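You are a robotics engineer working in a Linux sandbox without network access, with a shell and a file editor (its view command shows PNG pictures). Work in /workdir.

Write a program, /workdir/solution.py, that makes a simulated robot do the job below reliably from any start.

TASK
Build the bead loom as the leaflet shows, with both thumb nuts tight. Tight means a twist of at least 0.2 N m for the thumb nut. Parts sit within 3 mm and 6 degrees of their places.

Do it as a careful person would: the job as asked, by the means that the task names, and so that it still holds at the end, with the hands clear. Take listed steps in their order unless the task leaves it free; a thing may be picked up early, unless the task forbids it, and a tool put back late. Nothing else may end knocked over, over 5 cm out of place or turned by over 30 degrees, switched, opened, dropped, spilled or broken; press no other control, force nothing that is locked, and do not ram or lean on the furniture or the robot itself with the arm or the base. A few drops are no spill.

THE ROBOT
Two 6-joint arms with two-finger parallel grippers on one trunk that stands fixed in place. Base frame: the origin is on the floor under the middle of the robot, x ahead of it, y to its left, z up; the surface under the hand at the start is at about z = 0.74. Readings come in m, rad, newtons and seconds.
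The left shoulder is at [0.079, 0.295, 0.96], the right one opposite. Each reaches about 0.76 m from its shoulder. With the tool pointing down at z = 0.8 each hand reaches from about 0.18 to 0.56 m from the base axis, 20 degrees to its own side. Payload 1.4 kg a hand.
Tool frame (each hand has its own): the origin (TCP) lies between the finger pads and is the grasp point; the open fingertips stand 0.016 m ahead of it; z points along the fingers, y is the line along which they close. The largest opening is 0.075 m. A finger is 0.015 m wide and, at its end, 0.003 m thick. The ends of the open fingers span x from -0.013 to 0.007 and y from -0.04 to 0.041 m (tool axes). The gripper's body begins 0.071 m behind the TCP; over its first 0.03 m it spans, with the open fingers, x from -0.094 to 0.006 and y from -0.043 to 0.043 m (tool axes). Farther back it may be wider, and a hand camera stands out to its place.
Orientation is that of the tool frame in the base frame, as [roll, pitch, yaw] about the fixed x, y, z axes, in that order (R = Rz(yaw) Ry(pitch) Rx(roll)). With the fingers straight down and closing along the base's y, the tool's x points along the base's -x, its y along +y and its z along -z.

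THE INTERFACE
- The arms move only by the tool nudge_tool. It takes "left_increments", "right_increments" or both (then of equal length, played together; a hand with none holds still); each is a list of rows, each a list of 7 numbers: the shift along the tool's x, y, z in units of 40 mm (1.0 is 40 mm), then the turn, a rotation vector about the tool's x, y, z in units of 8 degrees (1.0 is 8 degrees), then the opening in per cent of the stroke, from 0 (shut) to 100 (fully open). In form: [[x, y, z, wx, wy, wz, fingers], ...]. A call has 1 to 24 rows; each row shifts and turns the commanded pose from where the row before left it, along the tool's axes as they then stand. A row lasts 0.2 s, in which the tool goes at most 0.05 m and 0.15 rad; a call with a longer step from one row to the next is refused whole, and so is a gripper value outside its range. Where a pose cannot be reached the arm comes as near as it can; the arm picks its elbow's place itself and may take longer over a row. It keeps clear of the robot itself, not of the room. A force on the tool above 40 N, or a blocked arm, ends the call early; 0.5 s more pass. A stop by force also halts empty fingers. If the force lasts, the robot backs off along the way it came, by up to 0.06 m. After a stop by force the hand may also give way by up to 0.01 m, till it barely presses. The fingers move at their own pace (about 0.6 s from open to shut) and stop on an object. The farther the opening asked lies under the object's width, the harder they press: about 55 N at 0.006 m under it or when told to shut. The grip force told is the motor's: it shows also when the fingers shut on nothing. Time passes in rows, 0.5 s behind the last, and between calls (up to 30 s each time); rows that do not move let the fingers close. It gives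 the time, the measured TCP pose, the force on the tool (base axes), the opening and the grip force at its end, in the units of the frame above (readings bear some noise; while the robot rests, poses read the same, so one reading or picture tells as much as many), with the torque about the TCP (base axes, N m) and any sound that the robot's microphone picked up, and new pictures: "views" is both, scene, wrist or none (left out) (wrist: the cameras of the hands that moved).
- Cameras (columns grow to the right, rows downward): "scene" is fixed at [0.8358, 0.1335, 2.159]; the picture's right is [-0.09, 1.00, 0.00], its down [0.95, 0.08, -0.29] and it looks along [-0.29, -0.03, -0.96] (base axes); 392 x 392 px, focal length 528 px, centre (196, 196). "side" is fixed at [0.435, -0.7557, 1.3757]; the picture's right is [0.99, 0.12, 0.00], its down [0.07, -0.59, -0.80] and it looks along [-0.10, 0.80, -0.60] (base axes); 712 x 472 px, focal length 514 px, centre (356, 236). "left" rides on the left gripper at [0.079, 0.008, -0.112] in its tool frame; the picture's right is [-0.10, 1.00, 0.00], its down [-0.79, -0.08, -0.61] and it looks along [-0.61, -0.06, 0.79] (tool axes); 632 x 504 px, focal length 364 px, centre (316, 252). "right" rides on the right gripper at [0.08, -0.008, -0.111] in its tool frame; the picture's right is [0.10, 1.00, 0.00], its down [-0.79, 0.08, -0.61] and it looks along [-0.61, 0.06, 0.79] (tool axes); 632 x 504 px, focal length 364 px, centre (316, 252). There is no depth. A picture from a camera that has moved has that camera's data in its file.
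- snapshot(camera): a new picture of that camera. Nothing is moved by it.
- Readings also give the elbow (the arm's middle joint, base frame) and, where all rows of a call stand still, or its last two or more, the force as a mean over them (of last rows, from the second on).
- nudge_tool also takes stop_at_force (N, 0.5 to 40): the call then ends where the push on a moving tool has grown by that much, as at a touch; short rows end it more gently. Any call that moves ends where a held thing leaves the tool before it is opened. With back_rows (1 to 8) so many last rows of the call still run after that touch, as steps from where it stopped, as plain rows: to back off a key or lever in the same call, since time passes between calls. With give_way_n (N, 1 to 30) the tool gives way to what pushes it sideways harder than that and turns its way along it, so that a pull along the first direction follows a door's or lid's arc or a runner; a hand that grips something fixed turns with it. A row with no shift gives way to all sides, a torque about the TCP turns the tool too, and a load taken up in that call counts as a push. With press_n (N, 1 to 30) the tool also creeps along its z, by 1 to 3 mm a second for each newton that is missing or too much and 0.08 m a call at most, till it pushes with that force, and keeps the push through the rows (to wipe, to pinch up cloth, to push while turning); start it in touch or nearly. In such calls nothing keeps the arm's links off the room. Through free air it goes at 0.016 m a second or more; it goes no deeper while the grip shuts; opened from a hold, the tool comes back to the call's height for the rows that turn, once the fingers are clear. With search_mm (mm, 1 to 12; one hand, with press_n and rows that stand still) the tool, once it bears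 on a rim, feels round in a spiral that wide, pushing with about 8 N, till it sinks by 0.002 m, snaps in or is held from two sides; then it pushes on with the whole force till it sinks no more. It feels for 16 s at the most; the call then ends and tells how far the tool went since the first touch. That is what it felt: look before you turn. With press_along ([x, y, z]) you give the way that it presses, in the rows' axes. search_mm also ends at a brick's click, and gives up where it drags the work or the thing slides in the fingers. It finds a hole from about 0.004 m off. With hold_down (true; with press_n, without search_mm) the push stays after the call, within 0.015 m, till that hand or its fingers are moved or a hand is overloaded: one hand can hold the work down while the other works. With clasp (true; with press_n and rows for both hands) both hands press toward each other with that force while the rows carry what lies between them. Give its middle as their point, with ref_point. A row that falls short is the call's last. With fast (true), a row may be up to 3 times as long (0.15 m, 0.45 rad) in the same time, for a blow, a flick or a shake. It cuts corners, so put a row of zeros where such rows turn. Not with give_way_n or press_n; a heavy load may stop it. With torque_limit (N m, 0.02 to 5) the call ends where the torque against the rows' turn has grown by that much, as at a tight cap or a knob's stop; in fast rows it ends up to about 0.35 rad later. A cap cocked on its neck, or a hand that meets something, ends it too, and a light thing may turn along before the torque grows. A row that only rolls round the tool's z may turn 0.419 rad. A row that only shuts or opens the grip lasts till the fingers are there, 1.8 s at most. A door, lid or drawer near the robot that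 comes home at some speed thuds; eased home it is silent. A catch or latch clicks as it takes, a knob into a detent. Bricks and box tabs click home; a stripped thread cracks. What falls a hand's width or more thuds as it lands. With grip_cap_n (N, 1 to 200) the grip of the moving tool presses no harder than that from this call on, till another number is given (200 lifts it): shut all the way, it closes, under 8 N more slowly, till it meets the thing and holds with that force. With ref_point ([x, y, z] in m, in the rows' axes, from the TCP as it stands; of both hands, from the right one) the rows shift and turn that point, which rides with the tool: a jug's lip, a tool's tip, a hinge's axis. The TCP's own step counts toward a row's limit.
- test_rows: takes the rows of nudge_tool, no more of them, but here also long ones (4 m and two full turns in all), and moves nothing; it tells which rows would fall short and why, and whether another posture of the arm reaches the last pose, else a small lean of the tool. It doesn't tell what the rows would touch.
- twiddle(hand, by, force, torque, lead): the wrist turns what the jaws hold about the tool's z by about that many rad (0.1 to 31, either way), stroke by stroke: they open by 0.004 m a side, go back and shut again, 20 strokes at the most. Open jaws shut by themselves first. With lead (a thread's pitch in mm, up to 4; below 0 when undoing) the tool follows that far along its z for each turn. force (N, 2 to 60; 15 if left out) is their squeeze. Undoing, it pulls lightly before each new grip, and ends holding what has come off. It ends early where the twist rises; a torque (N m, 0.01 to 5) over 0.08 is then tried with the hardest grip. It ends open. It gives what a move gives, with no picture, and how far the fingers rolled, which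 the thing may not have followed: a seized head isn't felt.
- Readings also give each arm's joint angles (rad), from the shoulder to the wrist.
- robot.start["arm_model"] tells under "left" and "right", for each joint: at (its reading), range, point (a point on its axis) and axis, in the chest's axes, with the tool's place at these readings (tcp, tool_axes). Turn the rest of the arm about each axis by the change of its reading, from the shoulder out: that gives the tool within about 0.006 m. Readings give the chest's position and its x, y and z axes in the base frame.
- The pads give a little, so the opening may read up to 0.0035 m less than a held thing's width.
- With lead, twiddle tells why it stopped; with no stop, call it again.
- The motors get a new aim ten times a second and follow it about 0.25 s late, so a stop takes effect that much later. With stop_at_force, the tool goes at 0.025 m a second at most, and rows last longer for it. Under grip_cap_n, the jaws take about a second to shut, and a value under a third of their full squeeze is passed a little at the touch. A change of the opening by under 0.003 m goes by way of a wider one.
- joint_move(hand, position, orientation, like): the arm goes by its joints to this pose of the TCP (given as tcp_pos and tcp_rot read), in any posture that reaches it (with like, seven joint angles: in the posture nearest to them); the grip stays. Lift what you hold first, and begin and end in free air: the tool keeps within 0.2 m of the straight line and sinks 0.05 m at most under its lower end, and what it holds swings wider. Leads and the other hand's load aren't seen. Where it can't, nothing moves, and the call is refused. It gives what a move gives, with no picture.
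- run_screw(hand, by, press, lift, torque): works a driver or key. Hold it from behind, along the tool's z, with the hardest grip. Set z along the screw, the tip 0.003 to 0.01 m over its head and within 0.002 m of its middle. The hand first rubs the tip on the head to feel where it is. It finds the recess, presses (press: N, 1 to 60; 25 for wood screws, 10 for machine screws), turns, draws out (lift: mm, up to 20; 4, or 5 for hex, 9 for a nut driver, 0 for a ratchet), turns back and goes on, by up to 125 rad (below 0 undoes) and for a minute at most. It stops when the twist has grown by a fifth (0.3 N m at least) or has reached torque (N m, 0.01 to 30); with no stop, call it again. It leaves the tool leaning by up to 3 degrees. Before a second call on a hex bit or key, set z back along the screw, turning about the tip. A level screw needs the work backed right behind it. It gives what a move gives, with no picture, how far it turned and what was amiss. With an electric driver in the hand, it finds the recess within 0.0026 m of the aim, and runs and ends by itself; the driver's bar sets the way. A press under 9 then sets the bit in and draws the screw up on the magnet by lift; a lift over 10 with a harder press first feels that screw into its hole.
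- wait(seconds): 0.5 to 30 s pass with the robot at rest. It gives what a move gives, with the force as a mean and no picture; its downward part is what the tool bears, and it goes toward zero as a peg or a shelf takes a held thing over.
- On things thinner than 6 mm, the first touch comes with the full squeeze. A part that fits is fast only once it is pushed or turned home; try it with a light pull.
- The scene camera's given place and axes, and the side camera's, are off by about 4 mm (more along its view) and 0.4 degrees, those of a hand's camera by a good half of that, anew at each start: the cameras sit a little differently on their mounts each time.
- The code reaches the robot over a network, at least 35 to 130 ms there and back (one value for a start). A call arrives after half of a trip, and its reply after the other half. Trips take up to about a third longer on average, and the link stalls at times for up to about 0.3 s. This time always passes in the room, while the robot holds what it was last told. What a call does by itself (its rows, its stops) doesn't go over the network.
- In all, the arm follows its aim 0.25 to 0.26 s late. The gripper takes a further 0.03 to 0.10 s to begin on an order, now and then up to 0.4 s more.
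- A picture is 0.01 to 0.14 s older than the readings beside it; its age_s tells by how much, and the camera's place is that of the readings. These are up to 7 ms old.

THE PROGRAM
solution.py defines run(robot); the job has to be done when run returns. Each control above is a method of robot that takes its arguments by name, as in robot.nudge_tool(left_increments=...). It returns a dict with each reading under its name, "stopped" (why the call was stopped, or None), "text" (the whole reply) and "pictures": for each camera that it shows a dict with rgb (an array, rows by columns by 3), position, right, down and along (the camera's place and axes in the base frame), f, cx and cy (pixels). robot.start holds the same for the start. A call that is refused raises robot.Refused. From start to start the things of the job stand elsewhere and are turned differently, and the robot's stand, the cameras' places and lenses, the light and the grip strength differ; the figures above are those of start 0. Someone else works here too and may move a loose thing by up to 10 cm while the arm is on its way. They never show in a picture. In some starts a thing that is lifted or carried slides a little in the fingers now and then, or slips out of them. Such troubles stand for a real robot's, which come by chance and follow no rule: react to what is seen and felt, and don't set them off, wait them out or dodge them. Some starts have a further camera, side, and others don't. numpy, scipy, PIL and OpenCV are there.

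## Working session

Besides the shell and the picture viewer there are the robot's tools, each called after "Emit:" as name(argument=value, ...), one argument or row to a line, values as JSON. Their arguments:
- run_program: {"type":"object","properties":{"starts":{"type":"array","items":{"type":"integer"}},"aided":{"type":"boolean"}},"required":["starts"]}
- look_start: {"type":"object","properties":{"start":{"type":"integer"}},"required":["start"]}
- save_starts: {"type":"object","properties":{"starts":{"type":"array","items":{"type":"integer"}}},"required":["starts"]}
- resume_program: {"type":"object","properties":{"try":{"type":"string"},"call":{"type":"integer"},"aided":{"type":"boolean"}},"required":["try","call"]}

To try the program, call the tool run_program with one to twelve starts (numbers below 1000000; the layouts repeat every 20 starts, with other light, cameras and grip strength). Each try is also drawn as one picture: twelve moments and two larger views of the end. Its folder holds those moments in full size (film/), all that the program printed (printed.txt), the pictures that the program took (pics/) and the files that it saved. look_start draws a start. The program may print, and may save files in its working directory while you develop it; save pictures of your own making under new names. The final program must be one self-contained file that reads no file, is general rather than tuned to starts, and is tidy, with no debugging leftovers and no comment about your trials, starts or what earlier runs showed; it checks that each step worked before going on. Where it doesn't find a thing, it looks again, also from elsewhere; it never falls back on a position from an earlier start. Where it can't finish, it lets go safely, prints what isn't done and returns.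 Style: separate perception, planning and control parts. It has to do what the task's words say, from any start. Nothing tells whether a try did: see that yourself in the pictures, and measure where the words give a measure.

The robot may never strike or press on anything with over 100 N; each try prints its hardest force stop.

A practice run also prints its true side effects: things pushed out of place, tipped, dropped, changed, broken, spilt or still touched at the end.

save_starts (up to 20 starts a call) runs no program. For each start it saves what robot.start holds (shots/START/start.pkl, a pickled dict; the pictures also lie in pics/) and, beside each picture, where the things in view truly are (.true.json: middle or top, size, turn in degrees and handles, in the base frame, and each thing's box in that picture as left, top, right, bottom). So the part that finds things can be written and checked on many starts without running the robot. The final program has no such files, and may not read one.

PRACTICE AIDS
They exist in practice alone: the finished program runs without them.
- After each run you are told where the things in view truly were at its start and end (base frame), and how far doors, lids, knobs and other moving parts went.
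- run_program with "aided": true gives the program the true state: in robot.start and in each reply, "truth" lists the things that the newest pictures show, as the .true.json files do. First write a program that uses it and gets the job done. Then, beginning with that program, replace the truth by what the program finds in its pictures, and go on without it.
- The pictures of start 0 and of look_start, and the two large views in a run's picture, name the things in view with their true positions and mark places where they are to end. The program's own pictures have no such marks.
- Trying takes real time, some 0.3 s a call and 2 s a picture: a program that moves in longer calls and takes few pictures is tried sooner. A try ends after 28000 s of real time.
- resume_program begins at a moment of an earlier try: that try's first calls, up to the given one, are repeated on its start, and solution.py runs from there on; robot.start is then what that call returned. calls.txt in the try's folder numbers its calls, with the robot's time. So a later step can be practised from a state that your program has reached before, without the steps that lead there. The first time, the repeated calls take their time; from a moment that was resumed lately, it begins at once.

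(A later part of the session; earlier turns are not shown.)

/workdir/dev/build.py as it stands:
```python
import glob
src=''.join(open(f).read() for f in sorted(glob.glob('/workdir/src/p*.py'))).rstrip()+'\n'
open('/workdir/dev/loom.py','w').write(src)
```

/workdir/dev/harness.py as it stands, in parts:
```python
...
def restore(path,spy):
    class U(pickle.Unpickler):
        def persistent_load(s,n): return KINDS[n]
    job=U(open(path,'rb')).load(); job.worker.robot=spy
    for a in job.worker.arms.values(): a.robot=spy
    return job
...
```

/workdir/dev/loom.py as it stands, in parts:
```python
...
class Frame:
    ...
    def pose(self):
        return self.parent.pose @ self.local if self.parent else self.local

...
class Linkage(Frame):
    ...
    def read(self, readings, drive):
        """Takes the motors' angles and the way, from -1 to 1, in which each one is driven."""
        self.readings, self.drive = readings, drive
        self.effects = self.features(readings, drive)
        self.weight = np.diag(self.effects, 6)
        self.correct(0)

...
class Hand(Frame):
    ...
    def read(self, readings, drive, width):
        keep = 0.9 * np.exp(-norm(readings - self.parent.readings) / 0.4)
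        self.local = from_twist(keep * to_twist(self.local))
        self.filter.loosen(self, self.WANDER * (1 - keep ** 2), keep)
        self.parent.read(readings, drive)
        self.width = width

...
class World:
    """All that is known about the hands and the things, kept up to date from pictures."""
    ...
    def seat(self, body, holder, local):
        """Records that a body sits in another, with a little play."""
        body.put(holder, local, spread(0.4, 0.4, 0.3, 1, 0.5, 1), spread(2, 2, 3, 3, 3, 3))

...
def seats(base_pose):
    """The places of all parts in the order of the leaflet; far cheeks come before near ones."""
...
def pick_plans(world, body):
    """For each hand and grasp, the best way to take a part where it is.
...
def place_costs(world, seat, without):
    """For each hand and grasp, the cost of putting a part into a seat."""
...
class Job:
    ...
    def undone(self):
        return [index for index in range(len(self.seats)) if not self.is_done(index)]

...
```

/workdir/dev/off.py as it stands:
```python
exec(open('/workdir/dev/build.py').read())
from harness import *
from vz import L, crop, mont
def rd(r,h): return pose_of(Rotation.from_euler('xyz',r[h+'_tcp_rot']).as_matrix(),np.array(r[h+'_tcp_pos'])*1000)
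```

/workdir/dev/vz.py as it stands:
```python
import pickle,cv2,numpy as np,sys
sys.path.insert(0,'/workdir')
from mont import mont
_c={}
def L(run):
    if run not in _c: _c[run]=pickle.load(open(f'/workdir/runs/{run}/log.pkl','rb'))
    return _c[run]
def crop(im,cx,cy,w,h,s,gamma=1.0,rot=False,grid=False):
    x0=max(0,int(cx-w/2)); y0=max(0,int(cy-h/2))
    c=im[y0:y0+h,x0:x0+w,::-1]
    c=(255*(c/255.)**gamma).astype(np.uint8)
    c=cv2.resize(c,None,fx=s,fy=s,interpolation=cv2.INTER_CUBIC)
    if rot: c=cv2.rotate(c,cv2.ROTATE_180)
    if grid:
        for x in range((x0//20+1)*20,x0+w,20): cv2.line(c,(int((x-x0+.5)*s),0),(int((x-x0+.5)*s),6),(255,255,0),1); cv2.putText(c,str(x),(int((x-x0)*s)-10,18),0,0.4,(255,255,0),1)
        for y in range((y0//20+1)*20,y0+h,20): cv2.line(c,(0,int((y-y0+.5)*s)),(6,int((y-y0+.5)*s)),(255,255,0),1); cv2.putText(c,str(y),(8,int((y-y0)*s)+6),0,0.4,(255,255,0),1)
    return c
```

View /workdir/view/m.png

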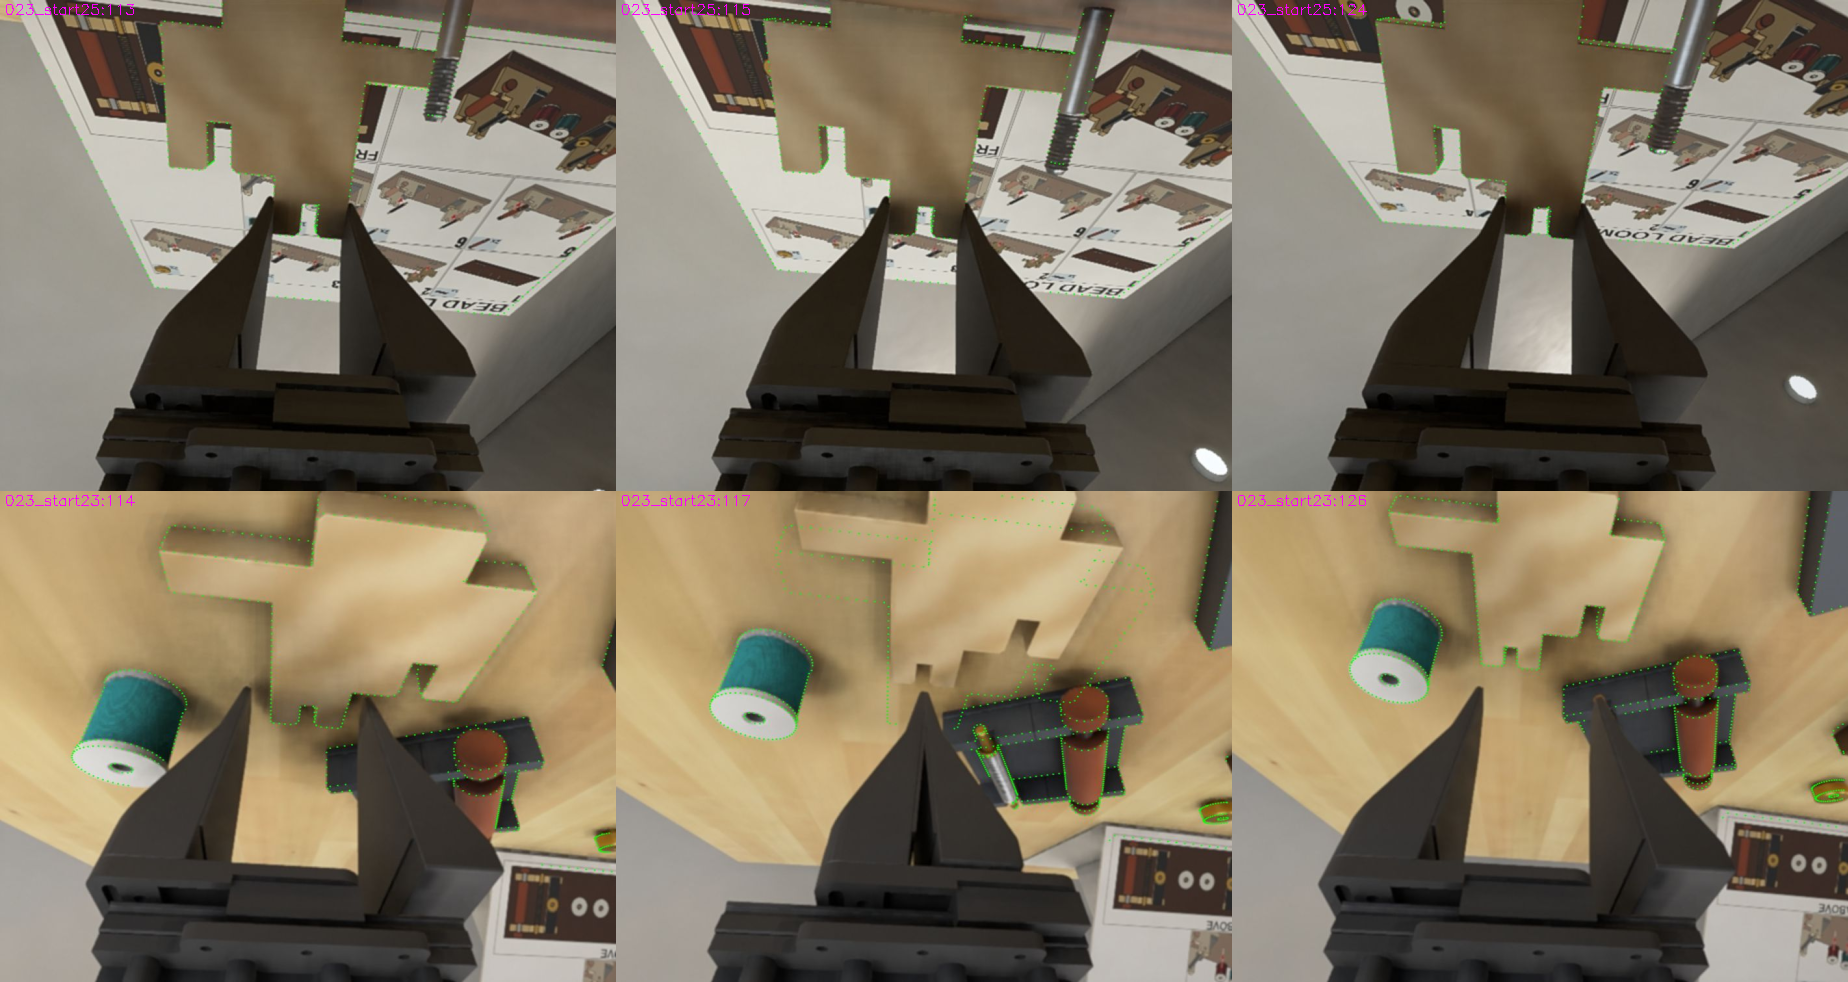

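```bash
cd /workdir/dev; cat > t30.py <<'EOF'
from off import *
import glob
np.set_printoptions(precision=2)
rows=[]
for run in sorted(glob.glob('/workdir/runs/019*')+glob.glob('/workdir/runs/02[0-9]*')):
    if not os.path.exists(run+'/log.pkl'): continue
    lg=L(run.split('/')[-1]); w=World(); last={'left':0,'right':0}; resets=[(c[0],c[2]['hand']) for c in lg['calls'] if c[1]=='joint_move']
    for n,h,fn,q0,c0,cm,q,wd in lg['moves']:
        if fn!='settle': continue
        way=np.sign(cm[-2]-cm[-4]); lk=w.hands[h].parent; lk.read(q,np.zeros(6))
        since=n-max([a for a,b in resets if b==h and a<n],default=0)
        rows.append((run[-11:],h,way,lk.weight.copy(),(cm[-1]-q)*1000,q,since))
pickle.dump(rows,open('/tmp/lag.pkl','wb'))
way,W,lag,Q=(np.array([r[i] for r in rows]) for i in(2,3,4,5)); print(len(rows))
for j in range(6):
    for s in(1,-1):
        m=way[:,j]==s; A=np.c_[np.ones(m.sum()),W[m,j]]; y=lag[m,j]; wt=np.ones(len(y))
        for _ in range(10):
            c=np.linalg.lstsq(A*wt[:,None],y*wt,rcond=None)[0]; r=y-A@c; wt=1/np.sqrt(1+(r/4)**2)
        print(j,s,m.sum(),'W %.2f..%.2f'%tuple(np.percentile(W[m,j],[1,99])),c,'res',np.percentile(r,[1,10,50,90,99]))
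for j in(1,2,3,4):
    print('joint',j)
    edges=np.percentile(W[:,j],[0,3,10,30,50,70,90,97,100])
    for a,b in zip(edges,edges[1:]):
        print('  W %.2f..%.2f'%(a,b),*['%+d: n%d %.0f±%.0f'%(s,m.sum(),np.median(lag[m,j]),np.std(lag[m,j])) for s in(1,-1) for m in [(way[:,j]==s)&(W[:,j]>=a)&(W[:,j]<=b)] if m.sum()])
EOF
python t30.py
```

```text
583
0 1 495 W 0.00..0.00 [6.76 0.  ] res [-6.23 -2.52 -0.07  2.69  4.47]
0 -1 88 W 0.00..0.00 [-6.62  0.  ] res [-4.63 -2.32 -0.01  2.26  3.23]
1 1 567 W 5.63..13.70 [4.95 1.54] res [-8.56 -4.32 -0.01  5.36 12.54]
1 -1 16 W 9.70..12.42 [-15.43  -1.58] res [-7.62 -4.36  0.03  2.08  3.5 ]
2 1 544 W 3.65..6.25 [12.61 -0.23] res [-18.5   -7.42   0.01   7.42  15.65]
2 -1 39 W 2.89..6.12 [-0.31 -3.83] res [-8.29 -5.39  0.37  6.74 12.06]Traceback (most recent call last):
  File "/workdir/dev/t30.py", line 20, in <module>
    print(j,s,m.sum(),'W %.2f..%.2f'%tuple(np.percentile(W[m,j],[1,99])),c,'res',np.percentile(r,[1,10,50,90,99]))
                                           ~~~~~~~~~~~~~^^^^^^^^^^^^^^^
    return _quantile_unchecked(
        a, q, axis, out, overwrite_input, method, keepdims, weights)
    return _ureduce(a,
                    func=_quantile_ureduce_func,
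    ...<5 lines>...
                    overwrite_input=overwrite_input,
                    method=method)
    r = func(a, **kwargs)
    result = _quantile(arr,
                       quantiles=q,
    ...<2 lines>...
                       out=out,
                       weights=wgt)
    slices_having_nans = np.isnan(arr[-1, ...])
                                  ~~~^^^^^^^^^
IndexError: index -1 is out of bounds for axis 0 with size 0
```

```bash
cd /workdir/dev; sed -i 's/        m=way\[:,j\]==s; A=/        m=way[:,j]==s\n        if m.sum()<8: continue\n        A=/' t30.py; python t30.py
```

```text
583
0 1 495 W 0.00..0.00 [6.76 0.  ] res [-6.23 -2.52 -0.07  2.69  4.47]
0 -1 88 W 0.00..0.00 [-6.62  0.  ] res [-4.63 -2.32 -0.01  2.26  3.23]
1 1 567 W 5.63..13.70 [4.95 1.54] res [-8.56 -4.32 -0.01  5.36 12.54]
1 -1 16 W 9.70..12.42 [-15.43  -1.58] res [-7.62 -4.36  0.03  2.08  3.5 ]
2 1 544 W 3.65..6.25 [12.61 -0.23] res [-18.5   -7.42   0.01   7.42  15.65]
2 -1 39 W 2.89..6.12 [-0.31 -3.83] res [-8.29 -5.39  0.37  6.74 12.06]
3 -1 583 W -0.29..1.69 [-11.52  -6.68] res [-13.08  -6.7    0.02   7.13  14.94]
4 1 459 W -0.38..0.48 [12.03 -9.74] res [-7.92 -4.01  0.08  4.31  7.49]
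4 -1 124 W -0.37..0.27 [-11.31  -6.76] res [-7.04 -3.78 -0.07  3.2   5.94]
5 1 495 W -0.00..0.00 [10.99 -0.  ] res [-5.69 -3.45 -0.02  3.74  6.83]
5 -1 88 W -0.00..0.00 [-10.27   0.  ] res [-6.5  -3.28  0.09  3.03  4.76]
joint 1
  W 4.24..6.52 +1: n18 14±2
  W 6.52..7.84 +1: n41 16±3
  W 7.84..9.98 +1: n115 19±3 -1: n1 -29±0
  W 9.98..10.87 +1: n115 21±4 -1: n2 -34±0
  W 10.87..11.79 +1: n109 22±4 -1: n8 -33±3
  W 11.79..12.82 +1: n111 24±5 -1: n5 -33±3
  W 12.82..13.34 +1: n41 27±6
  W 13.34..13.94 +1: n18 26±5
joint 2
  W 2.86..3.85 +1: n12 10±3 -1: n6 -13±4
  W 3.85..4.54 +1: n35 11±3 -1: n6 -12±2
  W 4.54..5.05 +1: n106 12±4 -1: n10 -21±3
  W 5.05..5.35 +1: n114 11±5 -1: n3 -25±5
  W 5.35..5.62 +1: n113 12±6 -1: n4 -20±8
  W 5.62..5.89 +1: n116 11±9
  W 5.89..6.19 +1: n31 9±11 -1: n10 -21±5
  W 6.19..6.41 +1: n18 9±8
joint 3
  W -0.89..-0.01 -1: n18 -10±4
  W -0.01..0.17 -1: n41 -14±4
  W 0.17..0.57 -1: n116 -13±4
  W 0.57..0.76 -1: n117 -15±6
  W 0.76..0.99 -1: n117 -17±6
  W 0.99..1.25 -1: n116 -20±7
  W 1.25..1.63 -1: n41 -20±6
  W 1.63..1.69 -1: n18 -29±7
joint 4
  W -0.58..-0.28 +1: n12 19±3 -1: n6 -9±4
  W -0.28..-0.15 +1: n37 15±3 -1: n4 -10±2
  W -0.15..-0.07 +1: n84 13±4 -1: n32 -10±3
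  W -0.07..-0.02 +1: n90 12±3 -1: n27 -11±2
  W -0.02..0.04 +1: n92 11±3 -1: n25 -11±3
  W 0.04..0.18 +1: n95 11±2 -1: n21 -12±3
  W 0.18..0.25 +1: n36 11±3 -1: n5 -13±2
  W 0.25..0.49 +1: n14 12±3 -1: n4 -13±1
```

```bash
cd /workdir/dev; ls ../runs/023_start25/ck_* | head; cat > t31.py <<'EOF'
from off import *
class R: Refused=Exception
job=restore(sys.argv[1],R()); w=job.world; i=job.undone()[0]; seat=job.seats[i]; print(i,seat.kind.name,(w.base.pose@seat.local)[:3,3])
spare=[b for b in w.bodies if b.kind is seat.kind and b.parent is not w.base]; pl=place_costs(w,seat,spare)
for b in spare:
    print(b.pose[:3,3],b.pose[:3,0],b.pose[:3,2],b.known)
    P=pick_plans(w,b)
    for (h,k),p in sorted(P.items(),key=lambda x:x[1].cost+pl[x[0]])[:int(sys.argv[2])]:
        T=b.pose@p.grasp.tool; print('  ',h.name,k,'w',p.grasp.width,'tilt %.0f'%np.degrees(np.arccos(-T[2,2])),'pick %.1f place %.1f gap'%(p.cost,pl[h,k]),p.gap)
print({(h.name[0],k):round(float(c),1) for (h,k),c in pl.items() if c<np.inf})
EOF
python t31.py ../runs/023_start25/ck_093.pkl 6; python t31.py ../runs/023_start23/ck_092.pkl 6
```

```text
../runs/023_start25/ck_020.pkl
../runs/023_start25/ck_033.pkl
../runs/023_start25/ck_058.pkl
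../runs/023_start25/ck_078.pkl
../runs/023_start25/ck_093.pkl
../runs/023_start25/ck_155.pkl
../runs/023_start25/ck_201.pkl
../runs/023_start25/ck_208.pkl
../runs/023_start25/ck_222.pkl
../runs/023_start25/ck_252.pkl
2 cheek [579.3 -97.8 757.9]
[318.2 -39.3 745.9] [ 1.  0. -0.] [-0.  1.  0.] True
   right 55 w 30 tilt 15 pick 3.9 place 0.3 gap 8
   right 48 w 30 tilt 0 pick 2.1 place inf gap 8
   right 49 w 30 tilt 10 pick 2.1 place inf gap 8
   right 50 w 30 tilt 20 pick 2.2 place inf gap 8
   right 51 w 30 tilt 30 pick 2.4 place inf gap 8
   right 52 w 30 tilt 38 pick 2.7 place inf gap 8
[394.9 357.5 755.9] [ 0.9 -0.4 -0. ] [-0. -0.  1.] True
   right 55 w 30 tilt 75 pick 5.6 place 0.3 gap 8
   left 56 w 30 tilt 63 pick 5.1 place 1.2 gap 8
   left 57 w 30 tilt 55 pick 4.8 place 1.5 gap 8
   left 6 w 30 tilt 51 pick 3.6 place 3.1 gap 8
   left 55 w 30 tilt 75 pick 9.3 place 1.5 gap 8
   left 0 w 30 tilt 0 pick 0.4 place inf gap 8
{('r', 3): 0.5, ('r', 4): 0.1, ('r', 5): 0.1, ('l', 6): 3.1, ('r', 6): 0.2, ('l', 55): 1.5, ('r', 55): 0.3, ('l', 56): 1.2, ('r', 56): 0.2, ('l', 57): 1.5, ('r', 57): 0.2}
3 cheek [479.2 -80.3 757.6]
[ 494.7 -184.3  754.9] [ 0.8  0.6 -0.2] [ 0.6 -0.8  0.2] True
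   right 28 w 30 tilt 20 pick 5.2 place inf gap 8
   right 29 w 30 tilt 14 pick 6.0 place inf gap 8
   right 35 w 30 tilt 32 pick 4.8 place inf gap 8
   right 38 w 30 tilt 20 pick 7.0 place inf gap 8
   right 39 w 30 tilt 28 pick 3.7 place inf gap 8
   right 40 w 30 tilt 37 pick 3.4 place inf gap 8
{('r', 1): 0.2, ('r', 2): 0.1, ('l', 3): 1.4, ('r', 3): 0.2, ('l', 4): 0.5, ('r', 4): 0.3, ('l', 5): 0.7, ('r', 5): 0.4, ('l', 6): 0.9, ('r', 6): 0.5, ('r', 14): 4.6, ('l', 17): 2.6, ('l', 18): 0.9, ('l', 19): 0.8, ('l', 20): 1.1, ('r', 21): 2.7, ('r', 22): 0.3, ('r', 23): 0.3, ('r', 24): 0.5, ('r', 25): 0.8, ('r', 26): 1.1, ('r', 27): 1.5, ('l', 55): 1.7, ('r', 55): 1.1, ('l', 56): 1.3, ('r', 56): 0.8, ('l', 57): 1.0, ('r', 57): 0.6}
```

```bash
cd /workdir; ls; wc -l src/*.py dev/loom.py; cat solution.py; cat dev/build.py; cat dev/inject.json; ls runs | tail -5
```

```text
__pycache__
dev
mont.py
pics
runs
shots
solution.py
src
start0
view
   154 src/p0_geometry.py
   234 src/p1_shapes.py
   137 src/p2_estimate.py
   138 src/p3_view.py
   199 src/p4_world.py
   198 src/p5_find.py
   381 src/p6_plan.py
   137 src/p7_arm.py
   520 src/p8_job.py
  2098 dev/loom.py
  4196 total
import sys; sys.path.insert(0,'/workdir/dev')
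from harness import *
def body(spy):
    plan=json.load(open('/workdir/dev/inject.json')).get(str(start_number()),[])
    inject(spy,{(k,n):f for k,n,f in plan}); loom.run(spy)
run=wrap(body,2600)
import glob
src=''.join(open(f).read() for f in sorted(glob.glob('/workdir/src/p*.py'))).rstrip()+'\n'
open('/workdir/dev/loom.py','w').write(src)
{"23":[["cheek",2,0.45],["bar",1,0.7],["nut",1,0.5],["roller",1,0.5],["reed",1,0.7],["teal spool",1,0.5]], "25":[["cheek",1,0.4],["bar",2,0.8],["nut",2,0.4],["roller",2,0.8],["reed",1,0.4],["red spool",1,0.8]]}
022_start28
022_start42
022_start53
023_start23
023_start25
```

```bash
cd /workdir; cat src/p0_geometry.py src/p1_shapes.py
```

```text
"""Builds the bead loom of the leaflet with two soft arms, guided by their hand cameras.

Lengths are in millimetres and angles in radians, unless degrees are named. A pose is a 4 x 4
matrix; a twist is a shift followed by a rotation vector.
"""
import itertools
from collections import Counter, namedtuple
from contextlib import suppress
from dataclasses import dataclass

import cv2
import numpy as np
from scipy.linalg import block_diag
from scipy.optimize import linear_sum_assignment
from scipy.spatial import ConvexHull
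from scipy.spatial.transform import Rotation

# ==================================================================================================
# Geometry and kinematics
# ==================================================================================================

DEG = np.pi / 180
X, Y, Z = np.eye(3)
SAME = np.eye(4)
DOWN = np.diag([-1.0, 1, -1, 1])
TABLE = 740.0
SIDES = {"left": 1, "right": -1}
JOINT_LOW = np.array([-2.583, -1.535, 0.035, -1.535, 0.035, -2.059])
JOINT_HIGH = np.array([3.019, 2.059, 3.054, 1.535, 3.106, 2.059])
UPPER_ARM, FOREARM, WRIST, FLANGE = 264.0, (245.0, 60.0), 74.0, np.array([44.0, 0, 166.3])
FULL_OPENING = 75.0


def pose_of(rotation, position):
    pose = np.eye(4)
    pose[:3, :3], pose[:3, 3] = rotation, position
    return pose


def shift(x=0.0, y=0.0, z=0.0):
    return pose_of(np.eye(3), (x, y, z))


def turn(axis, angle):
    return pose_of(cv2.Rodrigues(axis * float(angle))[0], 0)


def inverse(pose):
    return pose_of(pose[:3, :3].T, -pose[:3, 3] @ pose[:3, :3])


def from_twist(twist):
    return pose_of(cv2.Rodrigues(np.array(twist[3:], float))[0], twist[:3])


def level_axes(pose):
    """The axes of the robot's base, as seen from a pose."""
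    return pose_of(pose[:3, :3].T, 0)


def levelled(pose):
    """The nearest pose that lies flat on the table."""
    return shift(*pose[:2, 3], TABLE) @ turn(Z, np.arctan2(pose[1, 0], pose[0, 0]))


def to_twist(pose):
    return np.r_[pose[:3, 3], Rotation.from_matrix(pose[:3, :3]).as_rotvec()]


def separation(first, last, radius):
    """How far a point within this radius moves, at most, from one pose to the other."""
    twist = to_twist(inverse(first) @ last)
    return norm(twist[:3]) + radius * norm(twist[3:])


def adjoint(pose):
    """The matrix that expresses a twist of the pose's own frame in the outer frame."""
    rotation, (x, y, z) = pose[:3, :3], pose[:3, 3]
    result = np.zeros((6, 6))
    result[:3, :3] = result[3:, 3:] = rotation
    result[:3, 3:] = np.array([[0, -z, y], [z, 0, -x], [-y, x, 0]]) @ rotation
    return result


def carry(pose, points):
    return np.asarray(points, float) @ pose[:3, :3].T + pose[:3, 3]


def norm(vectors):
    return np.linalg.norm(vectors, axis=-1)


def unit(vectors):
    return vectors / np.maximum(norm(vectors), 1e-9)[..., None]


def spread(*sigmas):
    """The covariance of a twist with these deviations, in millimetres and degrees."""
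    return np.diag((np.array(sigmas) * [1, 1, 1, DEG, DEG, DEG]) ** 2)


def aim(heading, tilt):
    """The tool pointing down, with its camera behind it and its tips tilted ahead (degrees)."""
    return turn(Z, heading * DEG) @ turn(Y, -tilt * DEG) @ DOWN


def shoulder(side):
    return np.array([60.0, 300.0 * side, 960.0])


def link_poses(side, q):
    """The frames of the six links and of the tool."""
    steps = [shift(*shoulder(side)) @ turn(Z, -side * q[0]),
             shift(20) @ turn(Y, q[1]),
             shift(z=UPPER_ARM) @ turn(Y, q[2] - np.pi / 2),
             shift(FOREARM[0], 0, FOREARM[1]) @ turn(Y, q[3] - np.pi / 2),
             shift(z=-WRIST) @ turn(X, side * (q[4] - np.pi / 2)),
             turn(Z, side * q[5]),
             DOWN @ shift(*FLANGE)]
    return list(itertools.accumulate(steps, np.matmul))


def tool_pose(side, q):
    return link_poses(side, q)[-1]


def joint_twists(side, links):
    """One column a joint: the twist of the tool about the base origin for a unit turn."""
    axes = [-side * Z, Y, Y, Y, side * X, side * Z]
    return np.array([adjoint(link)[:, 3:] @ axis for link, axis in zip(links, axes)]).T


def joint_angles(side, tools):
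    """The joint angles for one tool pose or a stack of them; NaN where the arm is too short."""
    rotation = tools[..., :3, :3]
    wrist = tools[..., :3, 3] - rotation @ FLANGE - shoulder(side)
    swing = np.arctan2(wrist[..., 1], wrist[..., 0])
    cos, sin = np.cos(swing)[..., None], np.sin(swing)[..., None]
    x, y, z = np.moveaxis(rotation @ DOWN[:3, :3], -2, 0)
    x, y = cos * x + sin * y, cos * y - sin * x
    pitch = np.arctan2(x[..., 2], z[..., 2])
    lean = np.arcsin(np.clip(-y[..., 2], -1, 1))
    roll = np.arctan2(y[..., 0], y[..., 1])
    out = norm(wrist[..., :2]) - 20 + WRIST * np.sin(pitch)
    up = wrist[..., 2] + WRIST * np.cos(pitch)
    forearm = np.hypot(*FOREARM)
    bend = (out ** 2 + up ** 2 - UPPER_ARM ** 2 - forearm ** 2) / (2 * UPPER_ARM * forearm)
    bend = np.arccos(np.where(np.abs(bend) <= 1, bend, np.nan))
    lift = np.arctan2(out, up) - np.arctan2(forearm * np.sin(bend), UPPER_ARM + forearm * np.cos(bend))
    elbow = bend + np.arctan2(FOREARM[1], FOREARM[0])
    return np.stack([-side * swing, lift, elbow, pitch + np.pi - lift - elbow,
                     np.pi / 2 + side * lean, side * roll], axis=-1)


# ==================================================================================================
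# Shapes of the parts and of the gripper
# ==================================================================================================

class Shape:
    """A model made of edge samples, of rods with view-dependent outlines and of convex solids."""

    def __init__(self, step=3.0, margin=-0.4):
        self.step, self.margin = step, margin
        self.edges = np.zeros((0, 4, 3))  # point, tangent and the normals of both faces
        self.rods = np.zeros((0, 7))      # point on the axis, axis and radius
        self.corners, self.planes = [], []

    def fractions(self, length, least=0):
        count = max(least, int(length / self.step + 0.3))
        return (np.arange(count) + 0.5) / max(count, 1)

    def edge(self, start, end, normal, other_normal):
        start, line = np.array(start, float), np.subtract(end, start)
        new = [[start + line * f, unit(line), normal, other_normal] for f in self.fractions(norm(line))]
        self.edges = np.concatenate([self.edges, np.reshape(new, (-1, 4, 3))])

    def solid(self, corners):
        planes = np.unique(ConvexHull(corners).equations.round(4), axis=0)
        self.corners.append(np.array(corners, float))
        self.planes.append(planes - [0, 0, 0, self.margin])

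    def block(self, *spans, frame=SAME):
        self.solid(carry(frame, list(itertools.product(*spans))))

    def prism(self, outline, levels, frame=SAME):
        """The edges of an anticlockwise outline drawn from one level to another, or only on top."""
        outline = np.array(outline, float)
        sides = unit(np.roll(outline, -1, 0) - outline)
        normals = np.c_[sides[:, 1], -sides[:, 0], 0 * sides[:, 0]] @ frame[:3, :3].T
        rings = [carry(frame, np.c_[outline, np.full(len(outline), level)]) for level in levels]
        for i, normal in enumerate(normals):
            for ring, way in zip(rings[::-1], (1, -1)):
                self.edge(ring[i], ring[(i + 1) % len(ring)], normal, way * frame[:3, 2])
            self.edge(rings[0][i], rings[-1][i], normals[i - 1], normal)

    def box(self, xs, ys, zs):
        self.prism(rectangle(xs, ys), zs)
        self.block(xs, ys, zs)

    def lathe(self, profile, rings, frame=SAME):
        """A (radius, height) profile turned about z, with edges at the listed profile points."""
        profile, axis = np.array(profile, float), frame[:3, 2]
        sides = np.diff(profile, axis=0)
        normals = unit(np.c_[sides[:, 1], -sides[:, 0]])
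        for i in rings:
            for angle in 2 * np.pi * self.fractions(2 * np.pi * profile[i, 0], 10):
                plane = np.array([frame[:3, :2] @ [np.cos(angle), np.sin(angle)], axis])
                new = [frame[:3, 3] + profile[i] @ plane, np.cross(axis, plane[0]), *normals[i - 1:i + 1] @ plane]
                self.edges = np.concatenate([self.edges, [new]])
        for (radius, low), (flare, length) in zip(profile, sides):
            if flare == 0 and length > 0:
                new = [np.r_[carry(frame, Z * (low + length * f)), axis, radius] for f in self.fractions(length)]
                self.rods = np.concatenate([self.rods, np.reshape(new, (-1, 7))])
                self.solid(carry(frame, [(*p, z) for p in circle(radius, 12) for z in (low, low + length)]))

    def join(self, other, frame):
        edges = other.edges @ frame[:3, :3].T
        edges[:, 0] += frame[:3, 3]
        rods = np.c_[carry(frame, other.rods[:, :3]), other.rods[:, 3:6] @ frame[:3, :3].T, other.rods[:, 6]]
        self.edges, self.rods = np.concatenate([self.edges, edges]), np.concatenate([self.rods, rods])
        self.corners += [carry(frame, corners) for corners in other.corners]
        self.planes += [planes @ inverse(frame) for planes in other.planes]

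    def seen_from(self, eye):
        """Points, tangents and outward directions (zero off the outline) of the edges facing the eye."""
        points, tangents, first, second = self.edges.transpose(1, 0, 2)
        sight = unit(eye - points)
        facing = np.array([(sight * first).sum(1), (sight * second).sum(1)])
        outward, shown = (first + second) * (facing.min(0) < 0)[:, None], facing.max(0) > 0.03
        centres, axes, radii = self.rods[:, :3], self.rods[:, 3:6], self.rods[:, 6:]
        sight = eye - centres
        sight -= axes * (sight * axes).sum(1)[:, None]
        near = np.minimum(radii / np.maximum(norm(sight), 1e-6)[:, None], 1)
        flanks = [unit(sight) * near + way * np.cross(axes, unit(sight)) * np.sqrt(1 - near ** 2) for way in (1, -1)]
        return (np.vstack([points[shown]] + [centres + radii * flank for flank in flanks]),
                np.vstack([tangents[shown], axes, axes]), np.vstack([outward[shown]] + flanks))


def rectangle(xs, ys):
    return [(xs[0], ys[0]), (xs[1], ys[0]), (xs[1], ys[1]), (xs[0], ys[1])]


def circle(radius, count):
    return [(radius * np.cos(a), radius * np.sin(a)) for a in np.arange(count) * 2 * np.pi / count]


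def about(middle, half):
    return middle - half, middle + half


ALONG_X = turn(Y, np.pi / 2)
MORTISE_X, MORTISE_Y, STUD_X, PEG_X = 125.1, 45.0, 82.0, 24.0
BASE_TOP, STUD_TOP, PEG_TOP = 16.4, 51.2, 47.6
TAIL, TENON, BAR_HEIGHT, NUT_HEIGHT = 12.0, 13.0, 9.3, 13.4


def base_shape():
    shape = Shape(4.0)
    shape.box(about(0, 175), about(0, 63.85), (0, BASE_TOP))
    shape.step = 2.5
    for end in (1, -1):
        for row in (1, -1):
            shape.prism(rectangle(about(end * MORTISE_X, 20.45), about(row * MORTISE_Y, 6.4))[::-1], [BASE_TOP])
        shape.lathe([(2.9, BASE_TOP), (2.9, STUD_TOP - 1), (1.9, STUD_TOP), (0, STUD_TOP)], [2], shift(end * STUD_X))
        shape.lathe([(3.4, BASE_TOP), (3.4, PEG_TOP - 1.5), (1.9, PEG_TOP), (0, PEG_TOP)], [2], shift(end * PEG_X))
    return shape


def cheek_shape():
    """The origin lies on the shoulder over the middle of the tenon; the tail points along -x."""
    def notch(middle, half, floor, top):
        return [(middle + half + 2, top), (middle + half, top - 2), (middle + half, floor),
                (middle - half, floor), (middle - half, top - 2), (middle - half - 2, top)]

    shape = Shape(2.5)
    outline = [(-57.9, 0), (-20, 0), (-20, -TENON), (20, -TENON), (20, 0), (39.9, 0), (39.9, 47.85),
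               *notch(21.1, 4.3, 29.9, 47.85), (-0.1, 47.85), (-0.1, 71.9), *notch(-15, 3.3, 58, 71.9),
               (-29.9, 71.9), (-29.9, 11.8), (-57.9, 11.8)]
    shape.prism(outline, about(0, 5.9), turn(X, np.pi / 2))
    for xs, zs in [((-58, 40), (0, 12)), ((-20, 20), (-TENON, 12)), ((-30, 40), (0, 30)), ((-30, 0), (0, 58)),
                   ((-30, -18.3), (0, 72)), ((-11.7, 0), (0, 72)), ((-30, 16.8), (0, 48)), ((25.4, 40), (0, 48))]:
        shape.block(xs, about(0, 5.9), zs)
    return shape


def stand_shape():
    shape = Shape()
    shape.box(about(0, 39.9), about(0, 44.9), (0, 15.1))
    return shape


def rest_shape():
    shape = Shape(4.0)
    shape.box(about(0, 41.15), about(0, 47.9), (0, 4.2))
    for end in (1, -1):
        shape.box(about(end * 45.1, 4), about(0, 47.9), (0, 22.2))
    return shape


def roller_shape():
    shape = Shape()
    half = [(11, 37.3), (3.8, 37.3), (3.8, 52.7), (9.8, 52.7), (9.8, 62.1), (0, 62.1)]
    shape.lathe([(r, -z) for r, z in half[::-1]] + half, [1, 2, 5, 6, 9, 10], ALONG_X)
    return shape


def reed_shape():
    shape = Shape(2.5)
    half = [(5.95, 35.3), (6, 35.3), (6, 37.3), (3, 37.3), (3, 55), (0, 55)]
    shape.lathe([(r, -z) for r, z in half[::-1]] + half, [1, 3, 4, 7, 8, 10], ALONG_X)
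    return shape


def bar_shape():
    shape = Shape(2.5)
    shape.box(about(0, 50.9), about(0, 10.95), (0, BAR_HEIGHT))
    shape.lathe([(10, BAR_HEIGHT), (3.4, BAR_HEIGHT), (3.4, 0)], [1])
    return shape


def nut_shape():
    shape = Shape(1.8)
    shape.lathe([(0, 0), (7, 0), (7, 4.2), (12.9, 4.2), (12.9, NUT_HEIGHT), (3.3, NUT_HEIGHT), (3.3, 0)], [3, 4, 5])
    return shape


def spool_shape():
    shape = Shape(2.0)
    shape.lathe([(0, 0), (16.95, 0), (16.95, 2.6), (16.2, 2.6), (16.2, 32.8), (16.95, 32.8), (16.95, 35.4),
                 (4, 35.4), (4, 0)], [1, 5, 6, 7])
    return shape


LEAFLET_BOARD = shift(z=13) @ turn(Y, -60 * DEG)


def leaflet_shape():
    """The origin lies on the table under the middle of the lower edge; the board leans toward +x."""
    shape = Shape(10.0)
    shape.prism(rectangle((0, 297), about(0, 209)), [0], LEAFLET_BOARD)
    for low in np.arange(-13, 297, 31):
        shape.block((low, low + 31), about(0, 210), (-6, 0), frame=LEAFLET_BOARD)
    return shape


def trunk_shape():
    """The slab that carries the arms and their shoulders, with room to spare."""
    shape = Shape()
    shape.block((-200, 178), about(0, 425), (TABLE, 868))
    for side in (1, -1):
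        shape.block((0, 152), about(300 * side, 90), (868, 1050))
    return shape


# Sections of a finger along the tool's z: z, its lowest x and its thickness.
FINGER = np.array([(16, -6, 3), (0, -19.5, 5.2), (-10, -28.5, 7.5), (-21, -38.5, 11.5), (-52, -67, 25), (-70, -83, 27)])
FINGER_BACK = 7.0
PALM = ((-96, 10), about(0, 52), (-120, -60))
CAMERA_OUTLINE = [(97, -98), (111, -116), (77, -142), (45, -140), (15, -140), (15, -112), (45, -112), (72, -108)]
CAMERA_PLACE = np.array([79.5, 0, -111.4])


def finger_shape(side):
    """A finger with its pad in the plane y = 0, a little enlarged, as something that hides others."""
    shape = Shape(margin=1.5)
    for pair in zip(FINGER, FINGER[1:]):
        shape.solid([(x, side * y, z) for z, low, thick in pair for x in (low, FINGER_BACK) for y in (0, thick)])
    return shape


def palm_shape():
    shape = Shape(margin=1.5)
    shape.block(*PALM)
    return shape


def open_jaws_shape():
    """The outline of the open fingertips as the hand's camera sees it."""
    shape = Shape(1.5)
    outline = [(-27.5, 1.0, -8), (-11, 0.3, 8.5), (-5.5, 0.3, 14.5), (6.5, 0.3, 14.5), (6.5, 2.7, 14.3),
               (6, 5.2, 0), (6, 7.5, -10), (6, 11.5, -21)]
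    for side in (1, -1):
        points = (np.array(outline) + [0, FULL_OPENING / 2, 0]) * [1, side, 1]
        for start, end in zip(points, points[1:]):
            shape.edge(start, end, X, X)
    return shape
```

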